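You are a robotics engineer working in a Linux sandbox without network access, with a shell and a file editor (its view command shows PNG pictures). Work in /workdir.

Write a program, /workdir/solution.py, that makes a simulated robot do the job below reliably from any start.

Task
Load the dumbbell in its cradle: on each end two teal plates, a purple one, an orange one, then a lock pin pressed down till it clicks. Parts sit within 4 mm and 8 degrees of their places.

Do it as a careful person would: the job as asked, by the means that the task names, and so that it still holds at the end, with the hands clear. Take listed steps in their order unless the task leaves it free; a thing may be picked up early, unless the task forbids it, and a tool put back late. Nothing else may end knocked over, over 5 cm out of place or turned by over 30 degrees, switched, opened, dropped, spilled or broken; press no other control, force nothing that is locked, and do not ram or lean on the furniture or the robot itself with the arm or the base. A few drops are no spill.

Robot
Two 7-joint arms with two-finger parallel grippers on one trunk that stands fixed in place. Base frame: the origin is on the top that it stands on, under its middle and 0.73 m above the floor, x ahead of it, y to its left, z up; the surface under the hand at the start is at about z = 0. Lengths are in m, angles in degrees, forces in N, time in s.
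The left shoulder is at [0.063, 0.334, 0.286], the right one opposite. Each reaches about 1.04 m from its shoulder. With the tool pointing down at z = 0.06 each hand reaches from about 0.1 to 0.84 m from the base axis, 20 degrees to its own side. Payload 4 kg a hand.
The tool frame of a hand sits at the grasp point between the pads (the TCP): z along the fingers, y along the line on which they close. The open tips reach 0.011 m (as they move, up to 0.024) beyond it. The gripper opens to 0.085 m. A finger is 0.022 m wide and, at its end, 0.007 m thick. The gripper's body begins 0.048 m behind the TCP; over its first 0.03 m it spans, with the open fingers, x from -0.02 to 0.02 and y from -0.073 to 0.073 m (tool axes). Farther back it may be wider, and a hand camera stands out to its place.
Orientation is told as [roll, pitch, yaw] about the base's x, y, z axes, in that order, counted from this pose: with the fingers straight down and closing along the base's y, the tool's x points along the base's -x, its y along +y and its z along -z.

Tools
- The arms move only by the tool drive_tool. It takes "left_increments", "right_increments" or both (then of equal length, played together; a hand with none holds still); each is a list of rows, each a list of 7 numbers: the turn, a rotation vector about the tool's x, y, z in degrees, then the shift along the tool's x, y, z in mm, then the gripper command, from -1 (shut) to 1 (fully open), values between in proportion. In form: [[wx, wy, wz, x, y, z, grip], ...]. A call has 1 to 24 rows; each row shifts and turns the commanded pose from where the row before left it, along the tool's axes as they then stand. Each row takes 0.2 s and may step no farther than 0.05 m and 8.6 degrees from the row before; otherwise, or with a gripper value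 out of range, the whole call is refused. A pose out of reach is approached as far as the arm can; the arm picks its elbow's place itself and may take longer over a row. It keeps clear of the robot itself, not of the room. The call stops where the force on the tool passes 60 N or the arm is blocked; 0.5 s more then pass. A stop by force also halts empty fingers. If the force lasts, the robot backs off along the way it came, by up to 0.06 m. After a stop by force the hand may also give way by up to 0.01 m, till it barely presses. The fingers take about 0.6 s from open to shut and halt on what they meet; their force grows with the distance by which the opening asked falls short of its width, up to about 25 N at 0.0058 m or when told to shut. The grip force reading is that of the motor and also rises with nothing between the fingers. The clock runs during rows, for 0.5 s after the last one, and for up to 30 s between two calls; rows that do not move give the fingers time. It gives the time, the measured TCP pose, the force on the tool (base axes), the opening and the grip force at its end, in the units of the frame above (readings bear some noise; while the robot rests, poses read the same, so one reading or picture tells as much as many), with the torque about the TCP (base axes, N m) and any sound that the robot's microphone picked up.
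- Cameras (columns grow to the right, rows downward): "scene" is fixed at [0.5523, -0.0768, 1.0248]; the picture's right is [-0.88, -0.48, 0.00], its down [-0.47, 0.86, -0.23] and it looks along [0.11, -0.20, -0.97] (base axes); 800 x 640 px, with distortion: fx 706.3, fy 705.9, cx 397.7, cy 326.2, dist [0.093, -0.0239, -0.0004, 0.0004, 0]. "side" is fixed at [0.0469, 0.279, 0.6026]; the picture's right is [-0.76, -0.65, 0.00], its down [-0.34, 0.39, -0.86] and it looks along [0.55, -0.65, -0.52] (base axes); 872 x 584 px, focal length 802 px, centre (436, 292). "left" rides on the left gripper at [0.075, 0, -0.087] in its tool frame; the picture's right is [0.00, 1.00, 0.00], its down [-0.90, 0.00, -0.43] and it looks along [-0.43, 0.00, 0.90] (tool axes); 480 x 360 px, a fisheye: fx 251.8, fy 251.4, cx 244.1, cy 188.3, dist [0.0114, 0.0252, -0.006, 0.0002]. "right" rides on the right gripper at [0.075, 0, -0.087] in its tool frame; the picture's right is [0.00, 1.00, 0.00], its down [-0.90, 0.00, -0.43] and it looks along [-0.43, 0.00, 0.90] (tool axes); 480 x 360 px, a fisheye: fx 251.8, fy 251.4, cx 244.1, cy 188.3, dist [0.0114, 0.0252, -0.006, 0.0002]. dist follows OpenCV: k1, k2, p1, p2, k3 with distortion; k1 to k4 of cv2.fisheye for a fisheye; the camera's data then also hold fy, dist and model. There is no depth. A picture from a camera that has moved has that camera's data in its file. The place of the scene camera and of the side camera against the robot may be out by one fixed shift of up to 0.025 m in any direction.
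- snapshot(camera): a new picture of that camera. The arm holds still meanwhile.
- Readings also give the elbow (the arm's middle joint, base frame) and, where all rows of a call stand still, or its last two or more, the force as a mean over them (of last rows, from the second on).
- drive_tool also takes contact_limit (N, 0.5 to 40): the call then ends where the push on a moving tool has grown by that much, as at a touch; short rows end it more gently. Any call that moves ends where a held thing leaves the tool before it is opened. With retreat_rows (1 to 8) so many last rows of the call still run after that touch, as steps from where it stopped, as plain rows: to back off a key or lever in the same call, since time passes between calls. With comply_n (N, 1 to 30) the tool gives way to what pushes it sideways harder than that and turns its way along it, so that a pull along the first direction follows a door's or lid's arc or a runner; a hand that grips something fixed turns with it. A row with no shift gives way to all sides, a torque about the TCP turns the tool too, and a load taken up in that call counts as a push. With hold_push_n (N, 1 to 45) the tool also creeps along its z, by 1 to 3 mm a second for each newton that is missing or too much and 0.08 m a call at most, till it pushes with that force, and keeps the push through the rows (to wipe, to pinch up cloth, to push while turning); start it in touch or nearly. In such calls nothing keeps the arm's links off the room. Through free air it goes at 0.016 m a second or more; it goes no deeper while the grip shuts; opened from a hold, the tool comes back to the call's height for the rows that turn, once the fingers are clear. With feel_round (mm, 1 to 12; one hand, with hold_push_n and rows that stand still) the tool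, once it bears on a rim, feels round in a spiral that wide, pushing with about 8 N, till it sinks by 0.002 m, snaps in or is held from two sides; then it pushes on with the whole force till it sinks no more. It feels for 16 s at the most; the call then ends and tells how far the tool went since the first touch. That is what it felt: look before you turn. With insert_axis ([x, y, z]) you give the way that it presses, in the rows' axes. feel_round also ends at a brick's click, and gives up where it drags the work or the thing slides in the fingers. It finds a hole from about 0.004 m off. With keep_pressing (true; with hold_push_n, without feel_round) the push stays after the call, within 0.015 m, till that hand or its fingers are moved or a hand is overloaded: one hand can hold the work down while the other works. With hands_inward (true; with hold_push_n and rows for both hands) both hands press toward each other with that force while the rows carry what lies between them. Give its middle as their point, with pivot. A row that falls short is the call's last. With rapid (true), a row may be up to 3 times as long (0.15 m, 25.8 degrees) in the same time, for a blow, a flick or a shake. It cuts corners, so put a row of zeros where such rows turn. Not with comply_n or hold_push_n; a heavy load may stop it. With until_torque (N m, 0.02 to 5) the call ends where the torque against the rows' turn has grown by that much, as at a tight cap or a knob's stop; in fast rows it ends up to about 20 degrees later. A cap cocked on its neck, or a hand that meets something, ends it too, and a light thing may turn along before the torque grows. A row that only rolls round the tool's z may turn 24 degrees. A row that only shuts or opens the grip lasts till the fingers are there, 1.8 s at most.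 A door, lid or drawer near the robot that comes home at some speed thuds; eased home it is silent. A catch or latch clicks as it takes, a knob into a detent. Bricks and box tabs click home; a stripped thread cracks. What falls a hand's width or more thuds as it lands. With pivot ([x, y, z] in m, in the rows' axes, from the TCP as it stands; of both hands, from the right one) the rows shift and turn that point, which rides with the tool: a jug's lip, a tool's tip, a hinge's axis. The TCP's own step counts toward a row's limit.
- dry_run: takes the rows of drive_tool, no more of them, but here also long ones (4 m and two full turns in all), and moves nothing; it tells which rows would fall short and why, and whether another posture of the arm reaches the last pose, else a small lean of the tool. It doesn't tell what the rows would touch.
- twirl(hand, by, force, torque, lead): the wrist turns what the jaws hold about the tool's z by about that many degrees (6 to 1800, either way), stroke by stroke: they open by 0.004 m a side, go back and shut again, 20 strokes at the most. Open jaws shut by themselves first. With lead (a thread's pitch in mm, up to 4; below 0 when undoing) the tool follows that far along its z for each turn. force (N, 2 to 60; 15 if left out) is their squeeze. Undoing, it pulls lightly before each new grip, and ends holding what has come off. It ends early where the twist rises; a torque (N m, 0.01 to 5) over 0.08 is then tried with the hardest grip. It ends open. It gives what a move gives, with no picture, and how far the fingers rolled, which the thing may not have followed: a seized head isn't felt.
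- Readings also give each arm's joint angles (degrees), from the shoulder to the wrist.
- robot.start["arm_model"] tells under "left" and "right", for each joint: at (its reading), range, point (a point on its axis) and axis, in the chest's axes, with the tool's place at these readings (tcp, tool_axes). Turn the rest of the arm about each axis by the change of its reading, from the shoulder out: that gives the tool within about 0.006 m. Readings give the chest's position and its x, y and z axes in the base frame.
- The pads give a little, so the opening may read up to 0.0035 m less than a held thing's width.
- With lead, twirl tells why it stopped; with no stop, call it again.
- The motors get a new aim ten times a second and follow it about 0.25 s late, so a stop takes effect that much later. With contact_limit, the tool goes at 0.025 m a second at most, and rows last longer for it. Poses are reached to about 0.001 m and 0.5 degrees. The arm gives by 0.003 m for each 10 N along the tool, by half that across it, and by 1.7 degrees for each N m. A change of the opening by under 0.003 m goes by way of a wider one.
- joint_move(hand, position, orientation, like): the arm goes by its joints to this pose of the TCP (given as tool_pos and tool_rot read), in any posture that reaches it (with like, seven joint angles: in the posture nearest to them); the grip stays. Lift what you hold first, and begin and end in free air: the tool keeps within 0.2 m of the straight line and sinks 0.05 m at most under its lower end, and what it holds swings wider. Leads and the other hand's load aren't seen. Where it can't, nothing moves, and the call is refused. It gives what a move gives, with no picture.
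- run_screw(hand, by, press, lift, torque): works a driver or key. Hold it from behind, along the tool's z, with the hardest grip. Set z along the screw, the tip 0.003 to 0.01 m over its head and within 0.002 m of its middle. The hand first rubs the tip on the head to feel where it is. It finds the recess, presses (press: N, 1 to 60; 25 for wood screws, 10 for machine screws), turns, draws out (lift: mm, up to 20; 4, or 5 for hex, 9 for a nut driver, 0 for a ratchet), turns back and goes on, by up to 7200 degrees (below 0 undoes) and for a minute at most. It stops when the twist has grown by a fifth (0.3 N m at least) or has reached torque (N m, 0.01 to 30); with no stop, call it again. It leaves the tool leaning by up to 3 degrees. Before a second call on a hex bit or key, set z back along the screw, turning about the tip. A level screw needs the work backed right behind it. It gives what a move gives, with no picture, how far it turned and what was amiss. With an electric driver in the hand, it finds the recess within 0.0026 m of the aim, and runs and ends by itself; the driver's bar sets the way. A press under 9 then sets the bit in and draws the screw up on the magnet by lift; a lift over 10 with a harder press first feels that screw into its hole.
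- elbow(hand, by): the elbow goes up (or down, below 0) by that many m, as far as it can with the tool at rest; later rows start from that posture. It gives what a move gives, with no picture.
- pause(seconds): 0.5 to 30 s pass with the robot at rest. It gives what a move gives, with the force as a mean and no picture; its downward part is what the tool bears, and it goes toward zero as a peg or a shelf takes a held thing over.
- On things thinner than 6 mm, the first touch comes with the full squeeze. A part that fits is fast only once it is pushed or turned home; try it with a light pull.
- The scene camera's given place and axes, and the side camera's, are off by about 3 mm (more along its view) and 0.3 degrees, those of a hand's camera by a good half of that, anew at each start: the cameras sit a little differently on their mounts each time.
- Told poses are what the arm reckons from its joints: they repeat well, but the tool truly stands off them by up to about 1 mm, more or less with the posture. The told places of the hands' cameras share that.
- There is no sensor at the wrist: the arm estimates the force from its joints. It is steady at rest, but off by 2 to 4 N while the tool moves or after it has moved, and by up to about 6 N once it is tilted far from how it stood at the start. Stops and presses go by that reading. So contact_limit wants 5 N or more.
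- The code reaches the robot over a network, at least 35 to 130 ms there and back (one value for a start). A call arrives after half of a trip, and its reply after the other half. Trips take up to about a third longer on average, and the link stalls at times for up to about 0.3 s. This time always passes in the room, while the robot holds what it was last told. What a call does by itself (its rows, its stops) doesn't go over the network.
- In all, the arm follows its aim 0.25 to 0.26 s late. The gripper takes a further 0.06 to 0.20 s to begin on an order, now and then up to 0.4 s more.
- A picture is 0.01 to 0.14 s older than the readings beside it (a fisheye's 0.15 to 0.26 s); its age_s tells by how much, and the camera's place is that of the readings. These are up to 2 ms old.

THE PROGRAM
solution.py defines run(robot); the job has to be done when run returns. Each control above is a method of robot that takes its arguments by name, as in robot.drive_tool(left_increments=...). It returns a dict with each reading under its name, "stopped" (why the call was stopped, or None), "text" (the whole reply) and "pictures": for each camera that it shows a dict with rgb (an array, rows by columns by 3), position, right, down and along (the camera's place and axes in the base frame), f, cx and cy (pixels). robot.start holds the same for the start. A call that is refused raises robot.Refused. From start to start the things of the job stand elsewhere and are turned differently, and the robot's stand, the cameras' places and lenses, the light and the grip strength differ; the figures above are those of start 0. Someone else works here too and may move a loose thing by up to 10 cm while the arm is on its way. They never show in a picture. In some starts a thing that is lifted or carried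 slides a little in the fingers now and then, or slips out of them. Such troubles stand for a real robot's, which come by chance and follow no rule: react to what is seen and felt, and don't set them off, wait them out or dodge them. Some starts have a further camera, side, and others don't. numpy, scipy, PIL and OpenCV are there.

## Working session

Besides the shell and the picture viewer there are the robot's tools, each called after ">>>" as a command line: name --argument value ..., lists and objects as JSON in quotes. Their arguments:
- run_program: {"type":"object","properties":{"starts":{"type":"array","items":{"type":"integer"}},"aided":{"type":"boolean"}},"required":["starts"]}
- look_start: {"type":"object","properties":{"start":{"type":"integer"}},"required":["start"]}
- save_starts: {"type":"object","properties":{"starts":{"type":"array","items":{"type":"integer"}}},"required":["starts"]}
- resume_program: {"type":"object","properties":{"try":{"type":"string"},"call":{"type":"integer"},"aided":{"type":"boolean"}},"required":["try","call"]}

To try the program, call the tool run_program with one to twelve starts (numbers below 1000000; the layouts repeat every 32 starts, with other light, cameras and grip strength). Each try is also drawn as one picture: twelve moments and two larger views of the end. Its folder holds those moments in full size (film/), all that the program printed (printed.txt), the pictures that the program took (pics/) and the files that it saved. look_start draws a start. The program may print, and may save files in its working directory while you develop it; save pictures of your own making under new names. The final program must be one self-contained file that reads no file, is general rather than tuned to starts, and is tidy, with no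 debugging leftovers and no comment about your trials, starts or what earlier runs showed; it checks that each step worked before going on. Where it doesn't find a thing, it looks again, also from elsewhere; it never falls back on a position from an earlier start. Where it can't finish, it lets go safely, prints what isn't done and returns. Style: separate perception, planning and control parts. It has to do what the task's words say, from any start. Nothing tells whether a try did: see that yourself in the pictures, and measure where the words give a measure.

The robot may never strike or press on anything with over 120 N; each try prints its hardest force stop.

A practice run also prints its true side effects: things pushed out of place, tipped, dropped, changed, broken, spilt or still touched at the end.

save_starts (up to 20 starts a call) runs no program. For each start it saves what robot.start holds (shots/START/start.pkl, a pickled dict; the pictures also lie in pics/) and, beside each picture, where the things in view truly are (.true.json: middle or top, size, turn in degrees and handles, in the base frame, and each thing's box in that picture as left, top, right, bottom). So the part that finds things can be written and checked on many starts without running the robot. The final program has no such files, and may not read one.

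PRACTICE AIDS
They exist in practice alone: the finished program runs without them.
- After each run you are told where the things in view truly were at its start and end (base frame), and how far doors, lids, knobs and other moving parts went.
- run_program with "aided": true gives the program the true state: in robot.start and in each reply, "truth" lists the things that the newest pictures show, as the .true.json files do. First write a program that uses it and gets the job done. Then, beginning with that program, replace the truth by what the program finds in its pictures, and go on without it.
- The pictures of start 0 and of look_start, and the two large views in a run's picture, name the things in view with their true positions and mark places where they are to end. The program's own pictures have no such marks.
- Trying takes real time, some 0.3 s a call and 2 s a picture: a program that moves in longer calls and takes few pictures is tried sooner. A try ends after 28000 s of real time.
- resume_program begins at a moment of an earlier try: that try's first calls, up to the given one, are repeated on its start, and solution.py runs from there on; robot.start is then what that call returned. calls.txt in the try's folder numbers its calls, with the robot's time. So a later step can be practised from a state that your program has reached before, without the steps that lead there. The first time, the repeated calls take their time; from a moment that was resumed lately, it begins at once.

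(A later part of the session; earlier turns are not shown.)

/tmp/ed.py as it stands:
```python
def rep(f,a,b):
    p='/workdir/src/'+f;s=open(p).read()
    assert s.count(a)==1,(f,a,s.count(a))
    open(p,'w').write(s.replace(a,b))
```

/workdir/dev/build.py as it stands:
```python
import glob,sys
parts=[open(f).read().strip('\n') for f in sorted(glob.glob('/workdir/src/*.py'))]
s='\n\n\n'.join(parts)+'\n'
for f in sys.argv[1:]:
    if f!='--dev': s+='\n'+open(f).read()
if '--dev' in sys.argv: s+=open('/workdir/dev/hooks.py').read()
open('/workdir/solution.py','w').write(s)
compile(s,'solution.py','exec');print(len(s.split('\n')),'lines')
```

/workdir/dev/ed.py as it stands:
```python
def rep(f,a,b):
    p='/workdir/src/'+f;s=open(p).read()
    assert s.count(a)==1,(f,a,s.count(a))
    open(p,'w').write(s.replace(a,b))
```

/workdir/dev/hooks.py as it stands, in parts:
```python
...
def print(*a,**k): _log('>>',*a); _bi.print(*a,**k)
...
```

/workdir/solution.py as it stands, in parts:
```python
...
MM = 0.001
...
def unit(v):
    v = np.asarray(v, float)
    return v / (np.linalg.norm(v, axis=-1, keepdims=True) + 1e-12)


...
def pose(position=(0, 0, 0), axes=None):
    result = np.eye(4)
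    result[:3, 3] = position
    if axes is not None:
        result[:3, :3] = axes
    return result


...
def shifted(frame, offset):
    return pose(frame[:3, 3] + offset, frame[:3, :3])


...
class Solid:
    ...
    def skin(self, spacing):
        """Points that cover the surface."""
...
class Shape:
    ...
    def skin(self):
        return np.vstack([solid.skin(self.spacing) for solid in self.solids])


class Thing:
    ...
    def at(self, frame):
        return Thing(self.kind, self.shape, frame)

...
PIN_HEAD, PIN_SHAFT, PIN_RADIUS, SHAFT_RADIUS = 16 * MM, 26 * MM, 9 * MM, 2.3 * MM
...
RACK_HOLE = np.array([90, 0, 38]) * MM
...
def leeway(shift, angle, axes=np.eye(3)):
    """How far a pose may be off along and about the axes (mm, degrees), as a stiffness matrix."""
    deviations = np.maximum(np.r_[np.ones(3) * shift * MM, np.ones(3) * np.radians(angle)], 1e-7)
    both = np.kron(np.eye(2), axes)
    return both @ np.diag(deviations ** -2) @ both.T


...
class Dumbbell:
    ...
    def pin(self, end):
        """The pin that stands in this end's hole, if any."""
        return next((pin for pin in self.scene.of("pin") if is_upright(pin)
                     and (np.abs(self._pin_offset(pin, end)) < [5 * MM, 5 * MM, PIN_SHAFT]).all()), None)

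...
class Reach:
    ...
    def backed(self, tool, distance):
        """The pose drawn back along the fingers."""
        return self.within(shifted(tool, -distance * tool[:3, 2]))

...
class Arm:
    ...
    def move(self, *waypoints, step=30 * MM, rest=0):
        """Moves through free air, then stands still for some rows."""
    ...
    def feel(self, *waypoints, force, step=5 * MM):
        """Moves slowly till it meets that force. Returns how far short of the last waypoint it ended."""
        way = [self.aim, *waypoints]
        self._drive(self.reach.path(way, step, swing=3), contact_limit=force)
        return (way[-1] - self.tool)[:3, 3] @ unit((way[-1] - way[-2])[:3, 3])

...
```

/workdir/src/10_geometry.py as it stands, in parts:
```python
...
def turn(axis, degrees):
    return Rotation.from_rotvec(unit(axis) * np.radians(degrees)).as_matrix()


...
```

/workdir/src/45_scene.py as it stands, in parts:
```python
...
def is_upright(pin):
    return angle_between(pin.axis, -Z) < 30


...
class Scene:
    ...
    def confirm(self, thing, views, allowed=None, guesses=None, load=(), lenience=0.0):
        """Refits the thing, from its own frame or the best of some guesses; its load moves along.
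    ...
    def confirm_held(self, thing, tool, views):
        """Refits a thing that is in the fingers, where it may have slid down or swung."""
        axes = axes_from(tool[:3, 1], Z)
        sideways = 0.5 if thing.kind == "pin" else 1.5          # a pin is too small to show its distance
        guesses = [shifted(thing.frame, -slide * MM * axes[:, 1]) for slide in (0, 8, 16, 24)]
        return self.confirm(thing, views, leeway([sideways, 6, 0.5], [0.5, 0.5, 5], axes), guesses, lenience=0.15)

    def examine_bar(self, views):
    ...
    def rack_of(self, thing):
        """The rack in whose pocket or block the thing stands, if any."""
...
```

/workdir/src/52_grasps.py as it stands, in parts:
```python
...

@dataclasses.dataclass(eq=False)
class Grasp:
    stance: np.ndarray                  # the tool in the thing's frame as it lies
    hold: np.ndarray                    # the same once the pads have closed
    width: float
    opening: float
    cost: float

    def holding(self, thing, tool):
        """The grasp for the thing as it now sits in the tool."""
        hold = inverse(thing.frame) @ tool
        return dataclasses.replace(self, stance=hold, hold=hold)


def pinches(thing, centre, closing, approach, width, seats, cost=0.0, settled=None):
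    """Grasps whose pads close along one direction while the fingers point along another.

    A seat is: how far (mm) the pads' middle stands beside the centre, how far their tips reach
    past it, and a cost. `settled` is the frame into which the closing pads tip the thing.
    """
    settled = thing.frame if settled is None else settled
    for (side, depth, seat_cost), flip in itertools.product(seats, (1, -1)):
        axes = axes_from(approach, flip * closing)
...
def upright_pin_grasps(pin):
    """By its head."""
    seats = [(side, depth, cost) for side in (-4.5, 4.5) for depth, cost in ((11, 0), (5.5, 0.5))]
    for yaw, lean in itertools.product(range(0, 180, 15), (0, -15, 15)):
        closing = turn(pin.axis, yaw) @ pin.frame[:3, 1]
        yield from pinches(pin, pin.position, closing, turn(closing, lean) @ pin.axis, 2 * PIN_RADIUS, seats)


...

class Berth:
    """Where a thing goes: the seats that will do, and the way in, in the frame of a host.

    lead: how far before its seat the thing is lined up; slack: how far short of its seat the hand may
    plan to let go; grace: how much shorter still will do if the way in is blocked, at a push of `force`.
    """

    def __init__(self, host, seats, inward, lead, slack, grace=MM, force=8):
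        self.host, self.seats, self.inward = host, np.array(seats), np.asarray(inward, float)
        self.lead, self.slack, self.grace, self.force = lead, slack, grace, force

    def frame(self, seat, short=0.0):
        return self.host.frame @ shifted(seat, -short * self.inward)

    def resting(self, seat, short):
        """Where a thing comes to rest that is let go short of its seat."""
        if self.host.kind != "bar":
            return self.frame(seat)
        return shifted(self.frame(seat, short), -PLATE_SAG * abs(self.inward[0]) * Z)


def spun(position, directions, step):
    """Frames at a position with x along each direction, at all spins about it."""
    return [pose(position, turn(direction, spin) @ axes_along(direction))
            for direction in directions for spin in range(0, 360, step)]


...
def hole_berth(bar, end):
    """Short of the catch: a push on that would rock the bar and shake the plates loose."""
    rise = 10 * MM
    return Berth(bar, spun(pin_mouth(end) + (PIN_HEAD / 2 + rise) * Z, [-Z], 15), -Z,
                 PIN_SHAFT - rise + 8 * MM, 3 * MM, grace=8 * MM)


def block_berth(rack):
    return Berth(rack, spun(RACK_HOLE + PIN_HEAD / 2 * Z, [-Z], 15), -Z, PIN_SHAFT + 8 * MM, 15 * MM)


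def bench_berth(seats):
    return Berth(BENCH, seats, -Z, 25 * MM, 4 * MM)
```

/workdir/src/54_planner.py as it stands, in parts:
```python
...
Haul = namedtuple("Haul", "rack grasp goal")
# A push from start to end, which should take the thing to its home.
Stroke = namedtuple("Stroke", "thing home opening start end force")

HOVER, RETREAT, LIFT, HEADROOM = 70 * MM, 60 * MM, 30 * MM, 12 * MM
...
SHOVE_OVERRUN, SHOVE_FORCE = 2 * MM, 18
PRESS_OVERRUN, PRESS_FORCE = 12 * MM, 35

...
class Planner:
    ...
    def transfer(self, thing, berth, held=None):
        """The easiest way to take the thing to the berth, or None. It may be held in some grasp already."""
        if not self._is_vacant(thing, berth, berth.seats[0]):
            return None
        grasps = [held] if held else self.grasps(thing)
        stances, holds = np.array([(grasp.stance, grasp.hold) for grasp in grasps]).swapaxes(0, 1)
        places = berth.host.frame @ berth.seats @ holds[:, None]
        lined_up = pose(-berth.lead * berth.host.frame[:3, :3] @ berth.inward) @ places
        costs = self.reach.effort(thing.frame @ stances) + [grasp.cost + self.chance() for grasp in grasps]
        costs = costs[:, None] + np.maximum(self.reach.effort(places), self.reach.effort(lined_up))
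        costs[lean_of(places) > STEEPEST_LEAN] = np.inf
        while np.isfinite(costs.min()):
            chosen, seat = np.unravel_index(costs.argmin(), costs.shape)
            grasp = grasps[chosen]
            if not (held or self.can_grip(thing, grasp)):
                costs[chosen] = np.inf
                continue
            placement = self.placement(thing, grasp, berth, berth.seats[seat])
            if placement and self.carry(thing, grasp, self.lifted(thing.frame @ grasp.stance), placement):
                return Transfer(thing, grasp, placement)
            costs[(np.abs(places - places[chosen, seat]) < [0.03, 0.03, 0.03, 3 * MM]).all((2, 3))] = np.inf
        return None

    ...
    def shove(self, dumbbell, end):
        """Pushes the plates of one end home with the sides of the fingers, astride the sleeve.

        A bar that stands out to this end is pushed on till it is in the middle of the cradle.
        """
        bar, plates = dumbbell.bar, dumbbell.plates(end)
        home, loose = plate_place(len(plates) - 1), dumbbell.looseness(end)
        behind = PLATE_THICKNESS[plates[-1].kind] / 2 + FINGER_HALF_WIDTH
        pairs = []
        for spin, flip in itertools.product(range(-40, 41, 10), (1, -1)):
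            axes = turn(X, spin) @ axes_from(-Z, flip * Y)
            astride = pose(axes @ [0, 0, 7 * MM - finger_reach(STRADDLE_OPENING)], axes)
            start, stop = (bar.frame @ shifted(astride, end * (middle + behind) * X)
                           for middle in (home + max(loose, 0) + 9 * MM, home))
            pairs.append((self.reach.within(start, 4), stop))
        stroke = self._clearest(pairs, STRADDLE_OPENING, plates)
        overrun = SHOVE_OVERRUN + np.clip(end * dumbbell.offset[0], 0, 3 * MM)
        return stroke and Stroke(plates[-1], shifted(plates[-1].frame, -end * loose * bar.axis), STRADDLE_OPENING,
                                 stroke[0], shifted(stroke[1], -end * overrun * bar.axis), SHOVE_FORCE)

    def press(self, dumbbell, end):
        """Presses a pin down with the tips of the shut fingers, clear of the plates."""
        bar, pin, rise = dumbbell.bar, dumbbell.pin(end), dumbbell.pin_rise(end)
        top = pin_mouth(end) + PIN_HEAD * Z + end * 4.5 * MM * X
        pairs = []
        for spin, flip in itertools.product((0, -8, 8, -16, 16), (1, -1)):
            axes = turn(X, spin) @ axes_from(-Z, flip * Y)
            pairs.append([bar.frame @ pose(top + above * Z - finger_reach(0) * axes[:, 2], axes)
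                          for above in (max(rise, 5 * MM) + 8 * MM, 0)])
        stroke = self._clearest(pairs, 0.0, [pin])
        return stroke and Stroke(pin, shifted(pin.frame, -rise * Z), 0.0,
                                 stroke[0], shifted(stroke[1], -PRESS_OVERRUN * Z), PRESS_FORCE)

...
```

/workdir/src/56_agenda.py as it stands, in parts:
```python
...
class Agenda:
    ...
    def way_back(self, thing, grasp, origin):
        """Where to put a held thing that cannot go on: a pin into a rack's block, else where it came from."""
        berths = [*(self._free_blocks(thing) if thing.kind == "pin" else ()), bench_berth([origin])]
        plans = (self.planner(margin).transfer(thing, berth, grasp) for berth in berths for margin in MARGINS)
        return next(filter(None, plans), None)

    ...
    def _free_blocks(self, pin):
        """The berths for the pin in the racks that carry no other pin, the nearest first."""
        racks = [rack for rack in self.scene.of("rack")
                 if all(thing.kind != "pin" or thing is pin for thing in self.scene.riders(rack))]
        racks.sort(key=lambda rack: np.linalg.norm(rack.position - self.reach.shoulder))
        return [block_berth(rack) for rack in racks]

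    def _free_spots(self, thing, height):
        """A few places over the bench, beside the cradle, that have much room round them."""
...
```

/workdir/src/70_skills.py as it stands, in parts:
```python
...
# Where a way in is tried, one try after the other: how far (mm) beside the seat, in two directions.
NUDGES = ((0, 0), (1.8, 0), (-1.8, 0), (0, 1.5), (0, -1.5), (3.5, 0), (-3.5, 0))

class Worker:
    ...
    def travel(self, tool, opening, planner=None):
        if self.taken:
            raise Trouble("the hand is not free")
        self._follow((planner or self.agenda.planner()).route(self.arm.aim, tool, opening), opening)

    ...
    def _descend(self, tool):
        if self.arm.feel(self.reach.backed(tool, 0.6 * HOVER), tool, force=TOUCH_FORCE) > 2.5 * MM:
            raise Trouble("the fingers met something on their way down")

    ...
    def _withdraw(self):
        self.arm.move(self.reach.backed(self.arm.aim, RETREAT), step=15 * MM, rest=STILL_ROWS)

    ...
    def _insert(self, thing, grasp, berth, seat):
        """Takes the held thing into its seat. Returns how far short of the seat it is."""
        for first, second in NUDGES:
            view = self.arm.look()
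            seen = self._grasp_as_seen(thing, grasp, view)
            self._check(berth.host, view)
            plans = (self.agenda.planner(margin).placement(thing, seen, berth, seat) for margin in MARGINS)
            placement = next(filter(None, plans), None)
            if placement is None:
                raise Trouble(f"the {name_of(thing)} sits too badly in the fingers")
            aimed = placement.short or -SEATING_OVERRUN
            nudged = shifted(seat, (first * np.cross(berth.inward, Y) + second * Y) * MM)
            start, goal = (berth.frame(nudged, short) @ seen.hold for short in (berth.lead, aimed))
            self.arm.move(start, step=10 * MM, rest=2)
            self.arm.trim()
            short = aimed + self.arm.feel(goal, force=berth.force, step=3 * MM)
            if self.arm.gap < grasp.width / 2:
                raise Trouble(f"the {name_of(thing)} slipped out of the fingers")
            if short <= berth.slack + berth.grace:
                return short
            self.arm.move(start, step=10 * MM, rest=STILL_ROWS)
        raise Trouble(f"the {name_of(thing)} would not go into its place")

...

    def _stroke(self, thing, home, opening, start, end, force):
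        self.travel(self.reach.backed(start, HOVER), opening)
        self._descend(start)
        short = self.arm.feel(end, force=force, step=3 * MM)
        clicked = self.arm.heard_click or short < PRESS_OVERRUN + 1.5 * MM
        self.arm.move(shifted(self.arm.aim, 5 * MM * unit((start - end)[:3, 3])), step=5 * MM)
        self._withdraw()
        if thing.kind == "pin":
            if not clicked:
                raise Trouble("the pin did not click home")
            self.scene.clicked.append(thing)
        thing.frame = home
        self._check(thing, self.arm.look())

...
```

View /workdir/v/a.png

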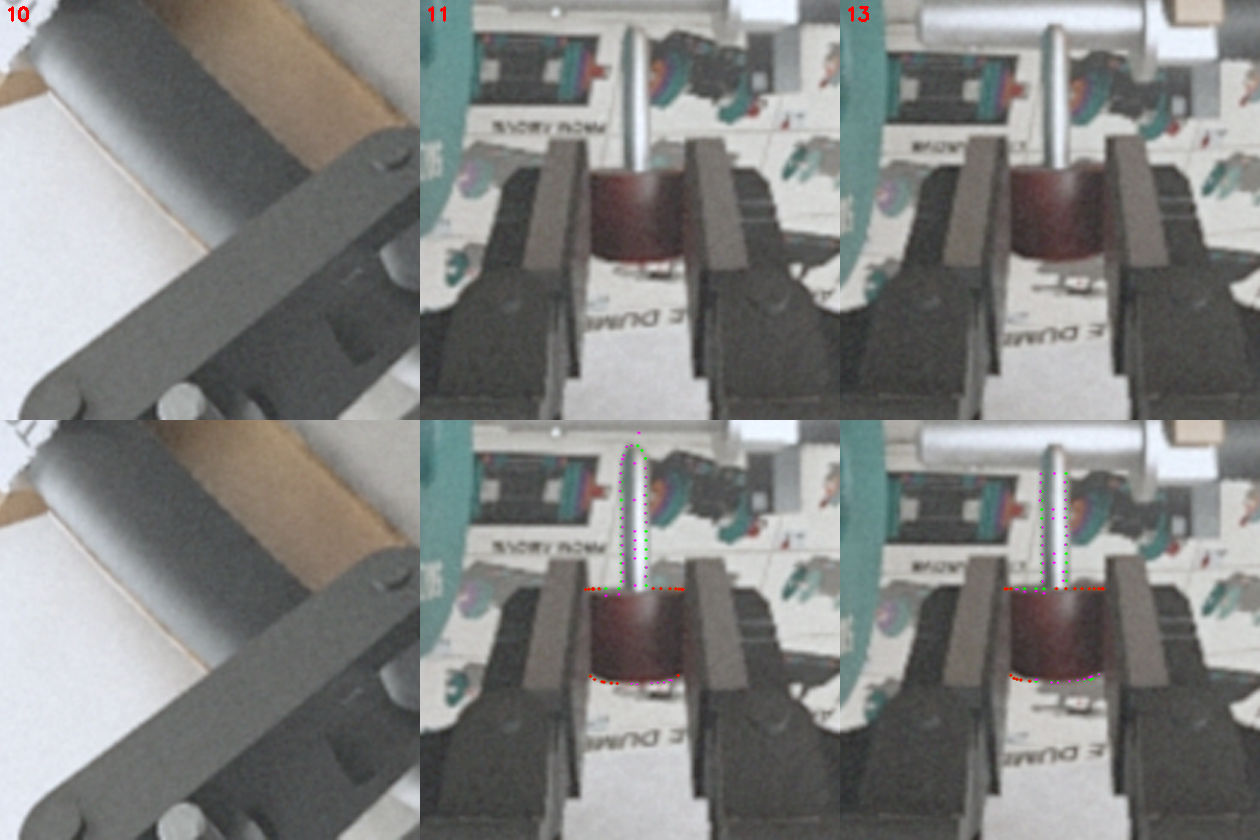

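```bash
cd /workdir; cat > dev/t_pins.py <<'EOF'
import glob,re,sys
for f in sorted(glob.glob('/workdir/runs/0*/log.txt')):
    run=f.split('/')[-2]
    if int(run[:3])<int(sys.argv[1]): continue
    L=open(f).read().split('\n')
    for i,l in enumerate(L):
        if l.startswith('STEP Transfer pin') and (len(sys.argv)<3 or '-> '+sys.argv[2] in l):
            j=i+1
            while j<len(L) and not L[j].startswith(('STEP','SURVEY')): j+=1
            seg=L[i:j];fe=[x.split()[-1] for x in seg if 'feel short' in x][1:]
            k=[n for n,x in enumerate(seg) if 'feel short' in x]
            if len(k)<2: print(run,l[18:80],'--');continue
            c=[x for x in seg[k[0]:k[1]] if 'confirm' in x]
            p=[x for x in c if 'confirm pin' in x][-1:];h=[x for x in c if 'confirm pin' not in x][-1:]
            e=lambda x:re.search(r'err (\[.*?\])',x[0]).group(1) if x and 'err' in x[0] else ''
            print(run,re.search(r'-> (.*) cost',l).group(1),fe,p and p[0].split()[3],e(p),p and p[0].split()[-1],e(h))
EOF
python3 dev/t_pins.py 13 rack; python3 dev/t_pins.py 14 bar
```

```text
013_start12 rack y266 l34|y267 l60 short 14 ['-0.6'] a0.66/39 [-0.1, -0.5, 0.4] 3 [0.3, -0.7, -0.0]
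013_start5 rack y255 l1|y231 l0 short 8 ['-0.6'] a0.99/34 [-0.2, 0.0, 0.7] 2 [-0.2, 0.1, -0.0]
013_start6 rack y87 l44|y270 l50 short 12 ['-0.0'] a0.85/42 [-0.1, -0.8, -0.4] 2 [-0.4, -0.4, -0.0]
013_start9 rack y92 l30|y89 l60 short 14 ['-1.2'] a0.84/44 [-0.4, 0.4, -2.1] 1 [-0.6, 0.4, -0.0]
014_start10 rack y224 l40|y286 l50 short 12 ['-0.6'] a0.58/31 [-1.1, 1.5, -3.7] 1 [0.1, -0.2, -0.0]
014_start15 rack y91 l40|y290 l50 short 12 ['-0.8'] a0.60/35 [-0.6, 0.9, -0.1] 2 [-0.8, 0.7, -0.0]
014_start16 rack y277 l30|y272 l60 short 14 ['-0.4'] a0.47/37 [0.1, -1.1, 0.5] 2 [0.3, -1.9, 0.0]
014_start17 rack y225 l1|y221 l0 short 7 ['-0.0'] a0.94/35 [-1.0, -1.1, -0.6] 0 [-0.1, -1.3, -0.0]
014_start19 rack y240 l3|y231 l0 short 7 ['0.3'] a0.97/34 [0.4, -0.5, -1.2] 2 [0.6, 0.3, -0.0]
014_start19 rack y258 l30|y279 l61 short 10 ['-0.8'] a0.64/39 [0.0, 0.3, 0.3] 1 [0.9, 0.1, -0.0]
014_start23 rack y90 l30|y98 l60 short 14 ['0.4'] a0.84/43 [-1.0, -0.4, 0.0] 2 [-1.5, -1.4, -0.0]
014_start3 [431.9, -414.0, 77.0] -> rack y180 l0|y251 l0 short 0 cost 0.5 --
014_start5 rack y255 l1|y231 l0 short 8 ['-0.4'] a1.00/35 [0.5, -0.3, -0.0] 2 [-0.2, -0.0, -0.0]
014_start8 rack y255 l1|y225 l0 short 8 ['-0.3'] a0.94/34 [-0.7, -1.0, 0.4] 1 [-0.2, -2.4, -0.0]
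015_start17 rack y225 l0|y221 l0 short 7 ['-0.0'] a0.93/37 [-0.7, -1.1, -0.1] 1 [0.2, -1.2, -0.0]
015_start20 rack y136 l33|y274 l60 short 11 ['14.3', '13.3', '13.7', '13.4', '13.9', '13.5', '13.5', '13.9', '76.7'] a0.45/42 [0.4, -1.7, -0.4] 1 [-0.1, 0.6, -0.0]
015_start21 rack y240 l1|y223 l0 short 10 ['-0.4'] a1.00/34 [-1.3, -1.4, -1.6] 1 [-1.2, -0.2, 0.0]
015_start24 rack y255 l1|y224 l0 short 10 ['-0.6'] a0.97/33 [-2.0, -1.2, -0.9] 0 [-1.6, -0.6, 0.0]
015_start27 rack y240 l1|y224 l0 short 8 ['-0.1'] a0.97/34 [-0.1, 0.2, 0.6] 0 [0.0, -1.6, -0.0]
015_start8 rack y255 l2|y225 l0 short 8 ['-0.0'] a0.97/33 [-0.2, -0.6, 0.3] 2 [-0.5, -2.4, -0.0]
014_start10 bar y255 l1|y180 l0 short 0 ['10.9'] a1.00/31 [-0.6, -0.1, 0.5] 1 [-0.3, -0.3, 0.0]
014_start10 bar y255 l0|y180 l0 short 0 ['11.9'] a0.91/36 [-0.2, -0.4, -0.4] 1 [-0.4, -0.5, 0.0]
014_start13 bar y255 l1|y180 l0 short 0 ['11.0'] a0.97/31 [-1.0, -0.2, 0.1] 1 [-0.8, 0.1, -0.0]
014_start13 bar y270 l3|y180 l0 short 0 ['11.9'] a0.95/33 [-0.8, 0.2, 0.7] 2 [-1.2, -0.1, -0.0]
014_start14 bar y285 l1|y180 l0 short 0 ['10.4'] a1.00/30 [-0.6, -0.8, -0.4] 1 [0.1, -1.3, -0.0]
014_start14 bar y195 l1|y180 l0 short 0 ['11.8'] a0.92/35 [-0.4, -0.6, -0.3] 0 [0.2, -1.1, -0.0]
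014_start15 bar y255 l0|y180 l0 short 0 ['11.8'] a1.00/32 [-0.3, -0.5, 0.8] 1 [-0.7, -0.3, 0.0]
014_start15 bar y260 l0|y180 l0 short 0 ['12.7'] a0.82/34 [-0.2, -0.1, 0.8] 0 [-0.6, -0.0, 0.0]
014_start16 bar y255 l0|y180 l0 short 0 ['11.5'] a0.99/31 [-1.1, -0.3, -0.2] 1 [-0.7, -0.4, 0.0]
014_start16 bar y258 l0|y180 l0 short 0 ['11.6'] a0.92/34 [-1.0, -0.4, 0.8] 0 [-0.6, -0.3, 0.0]
014_start19 bar y260 l0|y180 l0 short 0 ['11.0'] a0.96/30 [-0.5, -0.2, -0.2] 0 [-0.5, -0.3, -0.0]
014_start19 bar y264 l0|y180 l0 short 0 ['11.1'] a0.92/33 [0.6, -0.2, 0.6] 0 [-0.3, -0.1, 0.0]
014_start22 bar y255 l1|y180 l0 short 0 ['10.0'] a0.99/31 [-1.0, -0.5, -1.0] 0 [-0.3, -0.5, 0.0]
014_start22 bar y270 l0|y180 l0 short 0 ['10.4'] a0.92/34 [-1.4, -0.2, -0.8] 0 [-0.4, -0.4, 0.0]
014_start23 bar y255 l1|y180 l0 short 0 ['10.9'] a1.00/29 [-0.8, -0.7, 0.2] 0 [-0.5, -0.4, 0.0]
014_start23 bar y262 l0|y180 l0 short 0 ['10.9'] a0.87/31 [-1.6, 0.1, -0.8] 1 [-0.6, -0.3, 0.0]
014_start3 bar y255 l0|y180 l0 short 0 ['10.3'] a0.99/32 [-1.1, 0.6, -0.9] 1 [-0.4, 0.4, 0.0]
014_start3 bar y255 l1|y180 l0 short 0 ['18.7', '27.7', '19.0', '18.7', '18.8', '26.4', '27.6', '-0.1'] a0.91/35 [-0.9, 0.2, -0.7] 2 [-0.1, 0.3, 0.0]
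014_start5 bar y210 l1|y180 l0 short 0 ['9.5'] a0.94/29 [-1.1, 0.2, -0.9] 1 [-0.6, -0.4, 0.0]
014_start5 bar y261 l0|y180 l0 short 0 ['11.3'] a0.96/33 [-0.9, -0.9, 0.1] 0 [-0.8, -0.6, 0.0]
```

```bash
cd /workdir; cat > /tmp/e4.py <<'EOF'
exec(open('/workdir/dev/ed.py').read())
rep('52_grasps.py','''class Berth:
    """Where a thing goes: the seats that will do, and the way in, in the frame of a host.

    lead: how far before its seat the thing is lined up; slack: how far short of its seat the hand may
    plan to let go; grace: how much shorter still will do if the way in is blocked, at a push of `force`.
    """

    def __init__(self, host, seats, inward, lead, slack, grace=MM, force=8):
        self.host, self.seats, self.inward = host, np.array(seats), np.asarray(inward, float)
        self.lead, self.slack, self.grace, self.force = lead, slack, grace, force

    def frame(self, seat, short=0.0):
        return self.host.frame @ shifted(seat, -short * self.inward)
''','''@dataclasses.dataclass(eq=False)
class Berth:
    """Where a thing goes."""

    host: Thing
    seats: list                         # the frames that will do, in the host's frame
    inward: np.ndarray                  # the way in, in the host's frame
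    lead: float                         # how far before its seat the thing is lined up
    slack: float                        # how far short of its seat the hand may plan to let go
    grace: float = MM                   # how much shorter still will do if the way in is blocked
    force: float = 8                    # the push at which it counts as blocked
    pace: float = 3 * MM                # the length of a row on the way in

    def frame(self, seat, short=0.0):
        return self.host.frame @ shifted(seat, -short * self.inward)

    def nudged(self, seat, hold, nudge):
        """The seat moved across the way in (mm): first as a thing can shift between the pads, then crosswise."""
        first = np.cross((seat @ hold)[:3, 1], self.inward)
        first = unit(first) if np.linalg.norm(first) > 0.5 else Z
        return shifted(seat, (nudge[0] * first + nudge[1] * np.cross(first, self.inward)) * MM)
''')
rep('52_grasps.py','PIN_SHAFT - rise + 8 * MM, 3 * MM, grace=8 * MM)','PIN_SHAFT - rise + 8 * MM, 3 * MM, grace=8 * MM, pace=1.2 * MM)')
rep('52_grasps.py','''    return Berth(rack, spun(RACK_HOLE + PIN_HEAD / 2 * Z, [-Z], 15), -Z, PIN_SHAFT + 8 * MM, 15 * MM)''',
'''    return Berth(rack, spun(RACK_HOLE + PIN_HEAD / 2 * Z, [-Z], 15), -Z,
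                 PIN_SHAFT + 8 * MM, 15 * MM, grace=3 * MM, force=6, pace=MM)''')
rep('54_planner.py','places = berth.host.frame @ berth.seats @ holds[:, None]','places = berth.host.frame @ np.array(berth.seats) @ holds[:, None]')
rep('70_skills.py','''        for first, second in NUDGES:''','''        for nudge in NUDGES:''')
rep('70_skills.py','''            nudged = shifted(seat, (first * np.cross(berth.inward, Y) + second * Y) * MM)
''','''            nudged = berth.nudged(seat, seen.hold, nudge)
''')
rep('70_skills.py','force=berth.force, step=3 * MM)','force=berth.force, step=berth.pace)')
rep('70_skills.py','''NUDGES = ((0, 0), (1.8, 0), (-1.8, 0), (0, 1.5), (0, -1.5), (3.5, 0), (-3.5, 0))''','''NUDGES = ((0, 0), (2, 0), (-2, 0), (4, 0), (-4, 0), (0, 1.8), (0, -1.8))''')
rep('45_scene.py','''        sideways = 0.5 if thing.kind == "pin" else 1.5          # a pin is too small to show its distance
        guesses = [shifted(thing.frame, -slide * MM * axes[:, 1]) for slide in (0, 8, 16, 24)]
        return self.confirm(thing, views, leeway([sideways, 6, 0.5], [0.5, 0.5, 5], axes), guesses, lenience=0.15)
''','''        # A pin is too small to show its distance, and its head is dull in the shade of the fingers.
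        sideways, lenience = (0.5, 0.25) if thing.kind == "pin" else (1.5, 0.15)
        guesses = [shifted(thing.frame, -slide * MM * axes[:, 1]) for slide in (0, 8, 16, 24)]
        return self.confirm(thing, views, leeway([sideways, 6, 0.5], [0.5, 0.5, 5], axes), guesses, lenience=lenience)
''')
rep('56_agenda.py','''        """Where to put a held thing that cannot go on: a pin into a rack's block, else where it came from."""
        berths = [*(self._free_blocks(thing) if thing.kind == "pin" else ()), bench_berth([origin])]
''','''        """Where to put a held thing that cannot go on, standing or lying as it did at its origin."""
        before = thing.at(origin)
        spots = self._free_spots(thing, origin[2, 3] - before.skin[:, 2].min())
        berths = self._free_blocks(thing) if thing.kind == "pin" and is_upright(before) else []
        berths += [] if self.scene.rack_of(before) else [bench_berth([origin])]
        berths += [bench_berth([pose(spot, origin[:3, :3])]) for spot in spots]
''')
EOF
python3 /tmp/e4.py; python3 dev/build.py --dev; python3 -m pyflakes solution.py 2>&1 | head; python3 -c "import pylint" 2>&1
```

```text
2372 lines
python3.13: No module named pyflakes
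Traceback (most recent call last):
  File "<string>", line 1, in <module>
    import pylint
ModuleNotFoundError: No module named 'pylint'
```

>>> run_program --starts '[20]' --aided true

```text
start 20: the program ran to its end; ended at 636 s after 370 calls; force stops 0; side effects: none; picture: runs/016_start20/film.png
truly, at the start (base frame, m): dumbbell bar middle [0.504, -0.386, 0.032], turned -180.0 degrees; large weight plate middle [0.282, -0.297, 0.054], turned -86.0 degrees; large weight plate middle [0.372, -0.291, 0.054], turned -86.0 degrees; medium weight plate middle [0.327, -0.294, 0.044], turned -86.0 degrees; small weight plate middle [0.237, -0.3, 0.037], turned -86.0 degrees; large weight plate middle [0.67, -0.313, 0.054], turned -88.0 degrees; large weight plate middle [0.805, -0.309, 0.054], turned -88.0 degrees; medium weight plate middle [0.715, -0.312, 0.044], turned -88.0 degrees; small weight plate middle [0.76, -0.311, 0.037], turned -88.0 degrees; lock pin middle [0.453, -0.478, 0.021], turned -137.0 degrees; lock pin middle [0.721, -0.431, 0.021], turned -28.0 degrees; bar rest middle [0.504, -0.386, 0.019], turned -180.0 degrees; plate rack middle [0.327, -0.294, 0.019], turned -176.0 degrees; dumbbell leaflet middle [0.471, -0.751, 0.133], turned 163.0 degrees
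truly, at the end (base frame, m): dumbbell bar middle [0.541, -0.515, 0.059], turned 180.0 degrees; large weight plate middle [0.47, -0.515, 0.058], turned 90.0 degrees; large weight plate middle [0.481, -0.515, 0.058], turned 90.0 degrees; medium weight plate middle [0.459, -0.515, 0.058], turned 90.0 degrees; small weight plate middle [0.45, -0.515, 0.058], turned 90.0 degrees; large weight plate middle [0.601, -0.515, 0.058], turned -90.0 degrees; large weight plate middle [0.612, -0.515, 0.058], turned -90.0 degrees; medium weight plate middle [0.623, -0.515, 0.058], turned -90.0 degrees; small weight plate middle [0.632, -0.515, 0.058], turned -90.0 degrees; lock pin middle [0.647, -0.515, 0.064], turned -86.0 degrees; lock pin middle [0.436, -0.515, 0.064], turned -13.0 degrees; plate rack middle [0.327, -0.294, 0.019], turned -176.0 degrees; bar rest middle [0.504, -0.387, 0.019], turned -180.0 degrees
Setback: the right arm was stopped: stopped in row 3 (right hand): the held thing left the tool; the commanded pose is now the measured one.
The dumbbell is loaded and locked.
real 1532 s, cpu 32 s
```

```bash
cd /workdir; grep -n "STEP\|>>\|SURVEY" runs/016_start20/log.txt | cut -c1-130; python3 dev/t_pins.py 16
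```

```text
25:SURVEY missing [] cradle [541, -514, 0]  | rack [328, -294, 0]  | rack [717, -311, 0]  | teal [671, -313, 55]  | teal [373, -29
28:STEP Transfer pin [446.2, -467.8, 20.4] -> rack y137 l33|y274 l63 short 12 cost 4.8 cpu 13
52:STEP Transfer bar [505.5, -385.8, 32.0] -> cradle y180 l0|y180 l0 short 0 cost 0.0 cpu 14
84:STEP Transfer teal [372.6, -291.0, 54.6] -> bar y274 l10|y90 l0 short 19 cost 0.0 cpu 15
111:STEP Stroke teal [469.9, -514.5, 58.0]  cpu 16
123:STEP Transfer teal [671.4, -312.7, 54.6] -> bar y272 l0|y270 l0 short 19 cost 0.0 cpu 16
137:>> Setback: the right arm was stopped: stopped in row 3 (right hand): the held thing left the tool; the commanded pose is now 
175:SURVEY missing [] cradle [541, -515, 0]  | rack [328, -294, 0]  | rack [717, -311, 0]  | teal [672, -315, 59]  | teal [483, -5
176:STEP Transfer teal [671.5, -315.4, 59.1] -> bar y271 l10|y270 l0 short 19 cost 0.0 cpu 20
202:STEP Stroke teal [624.1, -515.3, 58.0]  cpu 20
214:STEP Transfer teal [283.3, -296.6, 54.4] -> bar y274 l30|y90 l0 short 21 cost 0.0 cpu 21
242:STEP Stroke teal [448.1, -514.7, 58.0]  cpu 22
254:STEP Transfer teal [806.4, -314.4, 54.8] -> bar y270 l5|y270 l0 short 21 cost 2.5 cpu 22
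281:STEP Stroke teal [635.2, -515.3, 58.0]  cpu 23
293:STEP Transfer purple [327.4, -293.6, 44.5] -> bar y274 l20|y90 l0 short 21 cost 0.0 cpu 23
321:STEP Stroke purple [440.1, -514.7, 58.0]  cpu 24
333:STEP Transfer purple [716.4, -312.6, 44.7] -> bar y272 l10|y270 l0 short 22 cost 0.0 cpu 24
360:STEP Stroke purple [646.1, -515.0, 58.0]  cpu 25
372:STEP Transfer orange [237.4, -299.8, 37.6] -> bar y275 l40|y90 l0 short 20 cost 0.0 cpu 25
400:STEP Stroke orange [431.0, -514.7, 58.0]  cpu 26
412:STEP Transfer orange [761.7, -311.2, 37.6] -> bar y272 l0|y270 l0 short 21 cost 0.0 cpu 26
439:STEP Stroke orange [654.0, -515.1, 58.0]  cpu 27
451:STEP Transfer pin [722.1, -430.7, 34.1] -> bar y165 l1|y180 l0 short 0 cost 0.0 cpu 27
476:STEP Stroke pin [435.9, -514.9, 82.6]  cpu 28
489:STEP Transfer pin [417.0, -286.8, 45.9] -> bar y274 l0|y195 l0 short 2 cost 0.5 cpu 29
515:STEP Stroke orange [633.9, -514.9, 58.0]  cpu 29
527:STEP Stroke pin [647.6, -514.8, 93.0]  cpu 30
570:SURVEY missing [] cradle [541, -515, 0]  | rack [328, -294, 0]  | rack [715, -317, 0]  | teal [603, -515, 58]  | teal [482, -5
574:>> The dumbbell is loaded and locked.
575:>> real 1532 s, cpu 32 s
016_start20 rack y137 l33|y274 l63 short 12 ['0.5'] a0.48/41 [0.8, -0.1, -0.4] 3 [0.3, -0.0, -0.0]
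016_start20 bar y165 l1|y180 l0 short 0 ['2.2'] a0.96/29 [0.3, -0.1, 0.5] 1 [0.5, -0.1, -0.0]
016_start20 bar y274 l0|y195 l0 short 2 ['0.4'] a0.97/31 [0.2, -0.3, -0.3] 1 [0.6, -0.3, -0.0]
```

```bash
cd /workdir; grep -h "contact_limit': 35" runs/014*/log.txt runs/016*/log.txt | sed -E "s/q \[[^]]*\]//; s/stopped in row/S/; s/\(right hand\).*got//" | cut -c1-190 | head -24; sed -n 476,489p runs/016_start20/log.txt | sed -E "s/q \[[^]]*\]//" | cut -c1-200
```

```text
  [283] drive 10 {'contact_limit': 35} t 503.5 [429.0, -415.9, 108.2] [-0.3, 0.2, 179.7] F [-4.9, 2.2, 25.6] gap 0.0 24.6  heard: snap {'heard': 'snap'}
  [322] drive 10 {'contact_limit': 35} t 567.7 [650.0, -415.6, 108.6] [-0.2, -0.1, 180.0] F [-2.8, 3.1, 16.9] gap 0.0 23.9  heard: snap {'heard': 'snap'}
  [264] drive 10 {'contact_limit': 35} t 454.8 [428.2, -415.1, 108.1] [0.0, 0.3, 179.9] F [-6.1, -2.7, 25.5] gap 0.0 19.1  heard: snap {'heard': 'snap'}
  [287] drive 10 {'contact_limit': 35} t 494.1 [649.1, -415.5, 108.3] [-0.2, 0.1, 180.0] F [-4.0, 0.8, 17.8] gap 0.0 19.1  heard: snap {'heard': 'snap'}
  [364] drive 10 {'contact_limit': 35} t 631.3 [429.6, -417.0, 107.6] [-0.2, 0.1, 179.9] F [-6.3, 0.0, 26.9] gap 0.0 26.2  heard: snap {'heard': 'snap'}
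  [387] drive 10 {'contact_limit': 35} t 666.1 [650.0, -420.6, 107.1] [-7.8, 0.1, 179.8] F [-2.6, -1.5, 16.2] gap 0.0 29.3  heard: snap {'heard': 'snap'}
  [289] drive 10 {'contact_limit': 35} t 518.6 [430.5, -415.5, 108.4] [-0.2, 0.2, -180.0] F [-6.3, 0.7, 25.5] gap 0.0 12.6  heard: snap {'heard': 'snap'}
  [354] drive 11 {'contact_limit': 35} t 628.3 [651.2, -415.4, 108.8] [0.2, -0.1, 179.9] F [-5.2, 0.7, 17.2] gap 0.0 11.9  heard: snap {'heard': 'snap'}
  [267] drive 10 {'contact_limit': 35} t 469.0 [428.5, -415.6, 108.3] [-0.1, 0.1, -180.0] F [-6.7, 1.0, 26.5] gap 0.0 18.5  heard: snap {'heard': 'snap'}
  [306] drive 10 {'contact_limit': 35} t 531.7 [648.3, -415.5, 108.5] [-0.2, 0.0, 179.9] F [-4.0, -0.7, 19.9] gap 0.0 17.7  heard: snap {'heard': 'snap'}
  [282] drive 10 {'contact_limit': 35} t 480.6 [432.0, -415.3, 108.2] [0.0, 0.1, 179.7] F [-5.5, -1.3, 27.0] gap 0.0 22.8  heard: snap {'heard': 'snap'}
  [305] drive 10 {'contact_limit': 35} t 517.4 [652.9, -415.0, 108.3] [0.1, 0.1, 180.0] F [-3.8, -2.4, 18.9] gap 0.0 23.1  heard: snap {'heard': 'snap'}
  [249] drive 9 {'contact_limit': 35} t 431.1 [429.0, -415.8, 108.2] [-0.1, 0.0, 179.9] F [-4.3, 0.6, 28.4] gap 0.0 15.9  heard: snap {'heard': 'snap'}
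  [272] drive 10 {'contact_limit': 35} t 467.9 [650.1, -415.4, 109.0] [0.0, -0.1, 180.0] F [-4.8, 1.3, 17.6] gap 0.0 16.0  heard: snap {'heard': 'snap'}
  [250] drive 10 {'contact_limit': 35} t 457.8 [428.7, -466.4, 107.9] [0.1, 0.1, -179.9] F [-3.1, 1.8, 25.7] gap 0.0 23.7  heard: snap {'heard': 'snap'}
  [307] drive 10 {'contact_limit': 35} t 556.1 [649.6, -466.0, 108.2] [0.2, -0.1, -179.9] F [-1.5, 0.0, 17.6] gap 0.0 24.1  heard: snap {'heard': 'snap'}
  [289] drive 10 {'contact_limit': 35} t 505.5 [429.1, -415.2, 107.9] [0.2, 0.2, -179.7] F [-5.1, 1.2, 25.5] gap 0.0 33.2  heard: snap {'heard': 'snap'}
  [264] drive 9 {'contact_limit': 35} t 450.4 [427.2, -416.1, 108.1] [0.0, 0.0, -180.0] F [-5.8, 1.1, 27.2] gap 0.0 12.6  heard: snap {'heard': 'snap'}
  [287] drive 10 {'contact_limit': 35} t 489.3 [648.7, -415.7, 108.6] [0.0, 0.1, -179.8] F [-5.0, 0.6, 17.5] gap 0.0 13.1  heard: snap {'heard': 'snap'}
  [311] drive 9 {'contact_limit': 35} t 541.6 [432.3, -515.5, 108.8] [0.2, 0.2, 179.9] F [-5.1, 3.1, 24.1] gap 0.0 10.9  heard: snap {'heard': 'snap'}
  [342] drive 12 {'contact_limit': 35} t 594.1 [652.7, -515.8, 109.3] [0.1, -0.1, 179.7] F [-6.3, 2.6, 17.9] gap 0.0 11.0  heard: snap {'heard': 'snap'}
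STEP Stroke pin [435.9, -514.9, 82.6]  cpu 28
  [307] drive 2  t 533.0 [430.3, -514.6, 192.9] [0.2, 1.6, 179.8] F [0.9, 0.5, -1.8] gap 25.2 0.0  
  [308] drive 1  t 534.3 [431.5, -514.6, 192.5] [0.0, -0.1, 179.8] F [0.2, 0.6, -1.1] gap 0.0 15.2  
  [309] drive 4  t 535.6 [431.5, -514.6, 192.6] [0.0, -0.1, 179.8] F [0.5, 0.5, -1.2] gap 0.0 14.6  
  [310] drive 15 {'contact_limit': 10} t 539.2 [432.0, -514.5, 121.7] [0.0, -0.1, 179.8] F [0.8, 0.7, 0.1] gap 0.0 14.8  
    feel short -1.2
  [311] drive 9 {'contact_limit': 35} t 541.6 [432.3, -515.5, 108.8] [0.2, 0.2, 179.9] F [-5.1, 3.1, 24.1] gap 0.0 10.9  heard: snap {'heard': 'snap'}
    feel short 11.6
  [312] drive 1  t 542.4 [432.4, -515.4, 108.9] [0.1, 0.0, 179.8] F [-4.8, 2.0, 14.8] gap 0.0 11.6  
  [313] drive 7  t 544.3 [431.7, -514.6, 162.0] [0.0, 0.0, 179.8] F [0.9, 0.4, -1.9] gap 0.0 14.9  
  [314] shot 68 right
    confirm bar True a0.97/14 moved [0.1, 0.0, 0.0] 0.0deg err [0.5, 0.1, -0.0] tilt 0
    confirm pin True a0.87/30 moved [0.1, -0.1, 0.1] 0.0deg err [0.0, -0.0, 0.1] tilt 0
STEP Transfer pin [417.0, -286.8, 45.9] -> bar y274 l0|y195 l0 short 2 cost 0.5 cpu 29
```

```bash
cd /workdir; cat > /tmp/e5.py <<'EOF'
exec(open('/workdir/dev/ed.py').read())
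rep('54_planner.py','''# A push from start to end, which should take the thing to its home.
Stroke = namedtuple("Stroke", "thing home opening start end force")''','''# A push from start to end, which should take the thing to its home. The arm gives, so it is aimed beyond.
Stroke = namedtuple("Stroke", "thing home opening start end overruns force")''')
rep('54_planner.py','PRESS_OVERRUN, PRESS_FORCE = 12 * MM, 35','PRESS_OVERRUNS, PRESS_FORCE = np.arange(3, 16, 3) * MM, 35')
rep('54_planner.py','''STRADDLE_OPENING,
                                 stroke[0], shifted(stroke[1], -end * overrun * bar.axis), SHOVE_FORCE)''','''STRADDLE_OPENING,
                                 *stroke, [overrun], SHOVE_FORCE)''')
rep('54_planner.py','''        return stroke and Stroke(pin, shifted(pin.frame, -rise * Z), 0.0,
                                 stroke[0], shifted(stroke[1], -PRESS_OVERRUN * Z), PRESS_FORCE)''','''        return stroke and Stroke(pin, shifted(pin.frame, -rise * Z), 0.0, *stroke, PRESS_OVERRUNS, PRESS_FORCE)''')
rep('70_skills.py','''    def _stroke(self, thing, home, opening, start, end, force):
        self.travel(self.reach.backed(start, HOVER), opening)
        self._descend(start)
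        short = self.arm.feel(end, force=force, step=3 * MM)
        clicked = self.arm.heard_click or short < PRESS_OVERRUN + 1.5 * MM
        self.arm.move(shifted(self.arm.aim, 5 * MM * unit((start - end)[:3, 3])), step=5 * MM)
        self._withdraw()
        if thing.kind == "pin":
            if not clicked:
''','''    def _stroke(self, thing, home, opening, start, end, overruns, force):
        self.travel(self.reach.backed(start, HOVER), opening)
        self._descend(start)
        way, arrived = unit((end - start)[:3, 3]), False
        for overrun in overruns:
            short = self.arm.feel(shifted(end, overrun * way), force=force, step=3 * MM) - overrun
            arrived = self.arm.heard_click or short < MM
            if arrived or self.arm.reply["stopped"]:
                break
        self.arm.move(shifted(self.arm.aim, -5 * MM * way), step=5 * MM)
        self._withdraw()
        if thing.kind == "pin":
            if not arrived:
''')
EOF
python3 /tmp/e5.py; python3 dev/build.py --dev; grep -n "PRESS_OVERRUN" solution.py; export OMP_NUM_THREADS=1 OPENBLAS_NUM_THREADS=1; python3 dev/t_plan.py 22 31 | cut -c1-600
```

```text
2375 lines
1547:PRESS_OVERRUNS, PRESS_FORCE = np.arange(3, 16, 3) * MM, 35
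1726:        return stroke and Stroke(pin, shifted(pin.frame, -rise * Z), 0.0, *stroke, PRESS_OVERRUNS, PRESS_FORCE)
22 1 t2 ok bar>cradle t0 . t0 . t2 . t2 . p1 . p0 . o3 . o1 . pin>bar pin>bar . .
31 1 t5 ok bar>cradle t0 . t0 . t1 . HAUL[-40.  -1.] t1 . p0 . p0 . o2 . o0 . pin>bar pin>rack(y306 l40 s563|y286 l50 s660 sh12 c3.5) . HAUL[40.  1.] pin>bar(y241 l15 s561|y210 l15 s667 sh2 c0.5) M0.0 .
```

```bash
cd /workdir; export OMP_NUM_THREADS=1 OPENBLAS_NUM_THREADS=1; python3 - <<'EOF'
exec(open('/workdir/dev/ed.py').read())
rep('52_grasps.py','itertools.product(range(0, 180, 15), (0, -15, 15)):\n        closing = turn(pin.axis, yaw) @ pin.frame[:3, 1]','itertools.product(range(0, 180, 15), (0, -7, 7, -15, 15)):\n        closing = turn(pin.axis, yaw) @ pin.frame[:3, 1]')
EOF
python3 dev/t_plan.py 31 8 28 20 | cut -c1-600; python3 dev/build.py --dev
```

```text
8 1 t4 ok pin>rack bar>cradle t0 . t0 . t0 . HAUL[-46.  20.] t2 . p0 . p0 . o0 . o2 . pin>bar pin>bar(y255 l7 s577|y180 l7 s668 sh0 c0.0) . . HAUL[ 46. -20.]
31 1 t5 ok bar>cradle t0 . t0 . t1 . HAUL[-40.  -1.] t1 . p0 . p0 . o2 . o0 . pin>bar pin>rack(y306 l40 s563|y286 l50 s660 sh12 c3.5) . HAUL[40.  1.] pin>bar(y256 l7 s592|y180 l7 s688 sh0 c0.5) M1.2 .
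20 1 t2 ok pin>rack(y137 l33 s331|y274 l60 s478 sh10 c4.8) bar>cradle t1 . t0 . t3 . t1 . p2 . p0 . o4 . o0 . pin>bar pin>bar . .
28 1 t3 ok bar>cradle(y179 l0 s545|y180 l0 s537 sh0 c2.0) t0 . t0 . t3 . HAUL[-70.   2.] t1 . p0 . p0 . o3 . o0 . pin>bar pin>bar . . HAUL[70. -2.]
2375 lines
```

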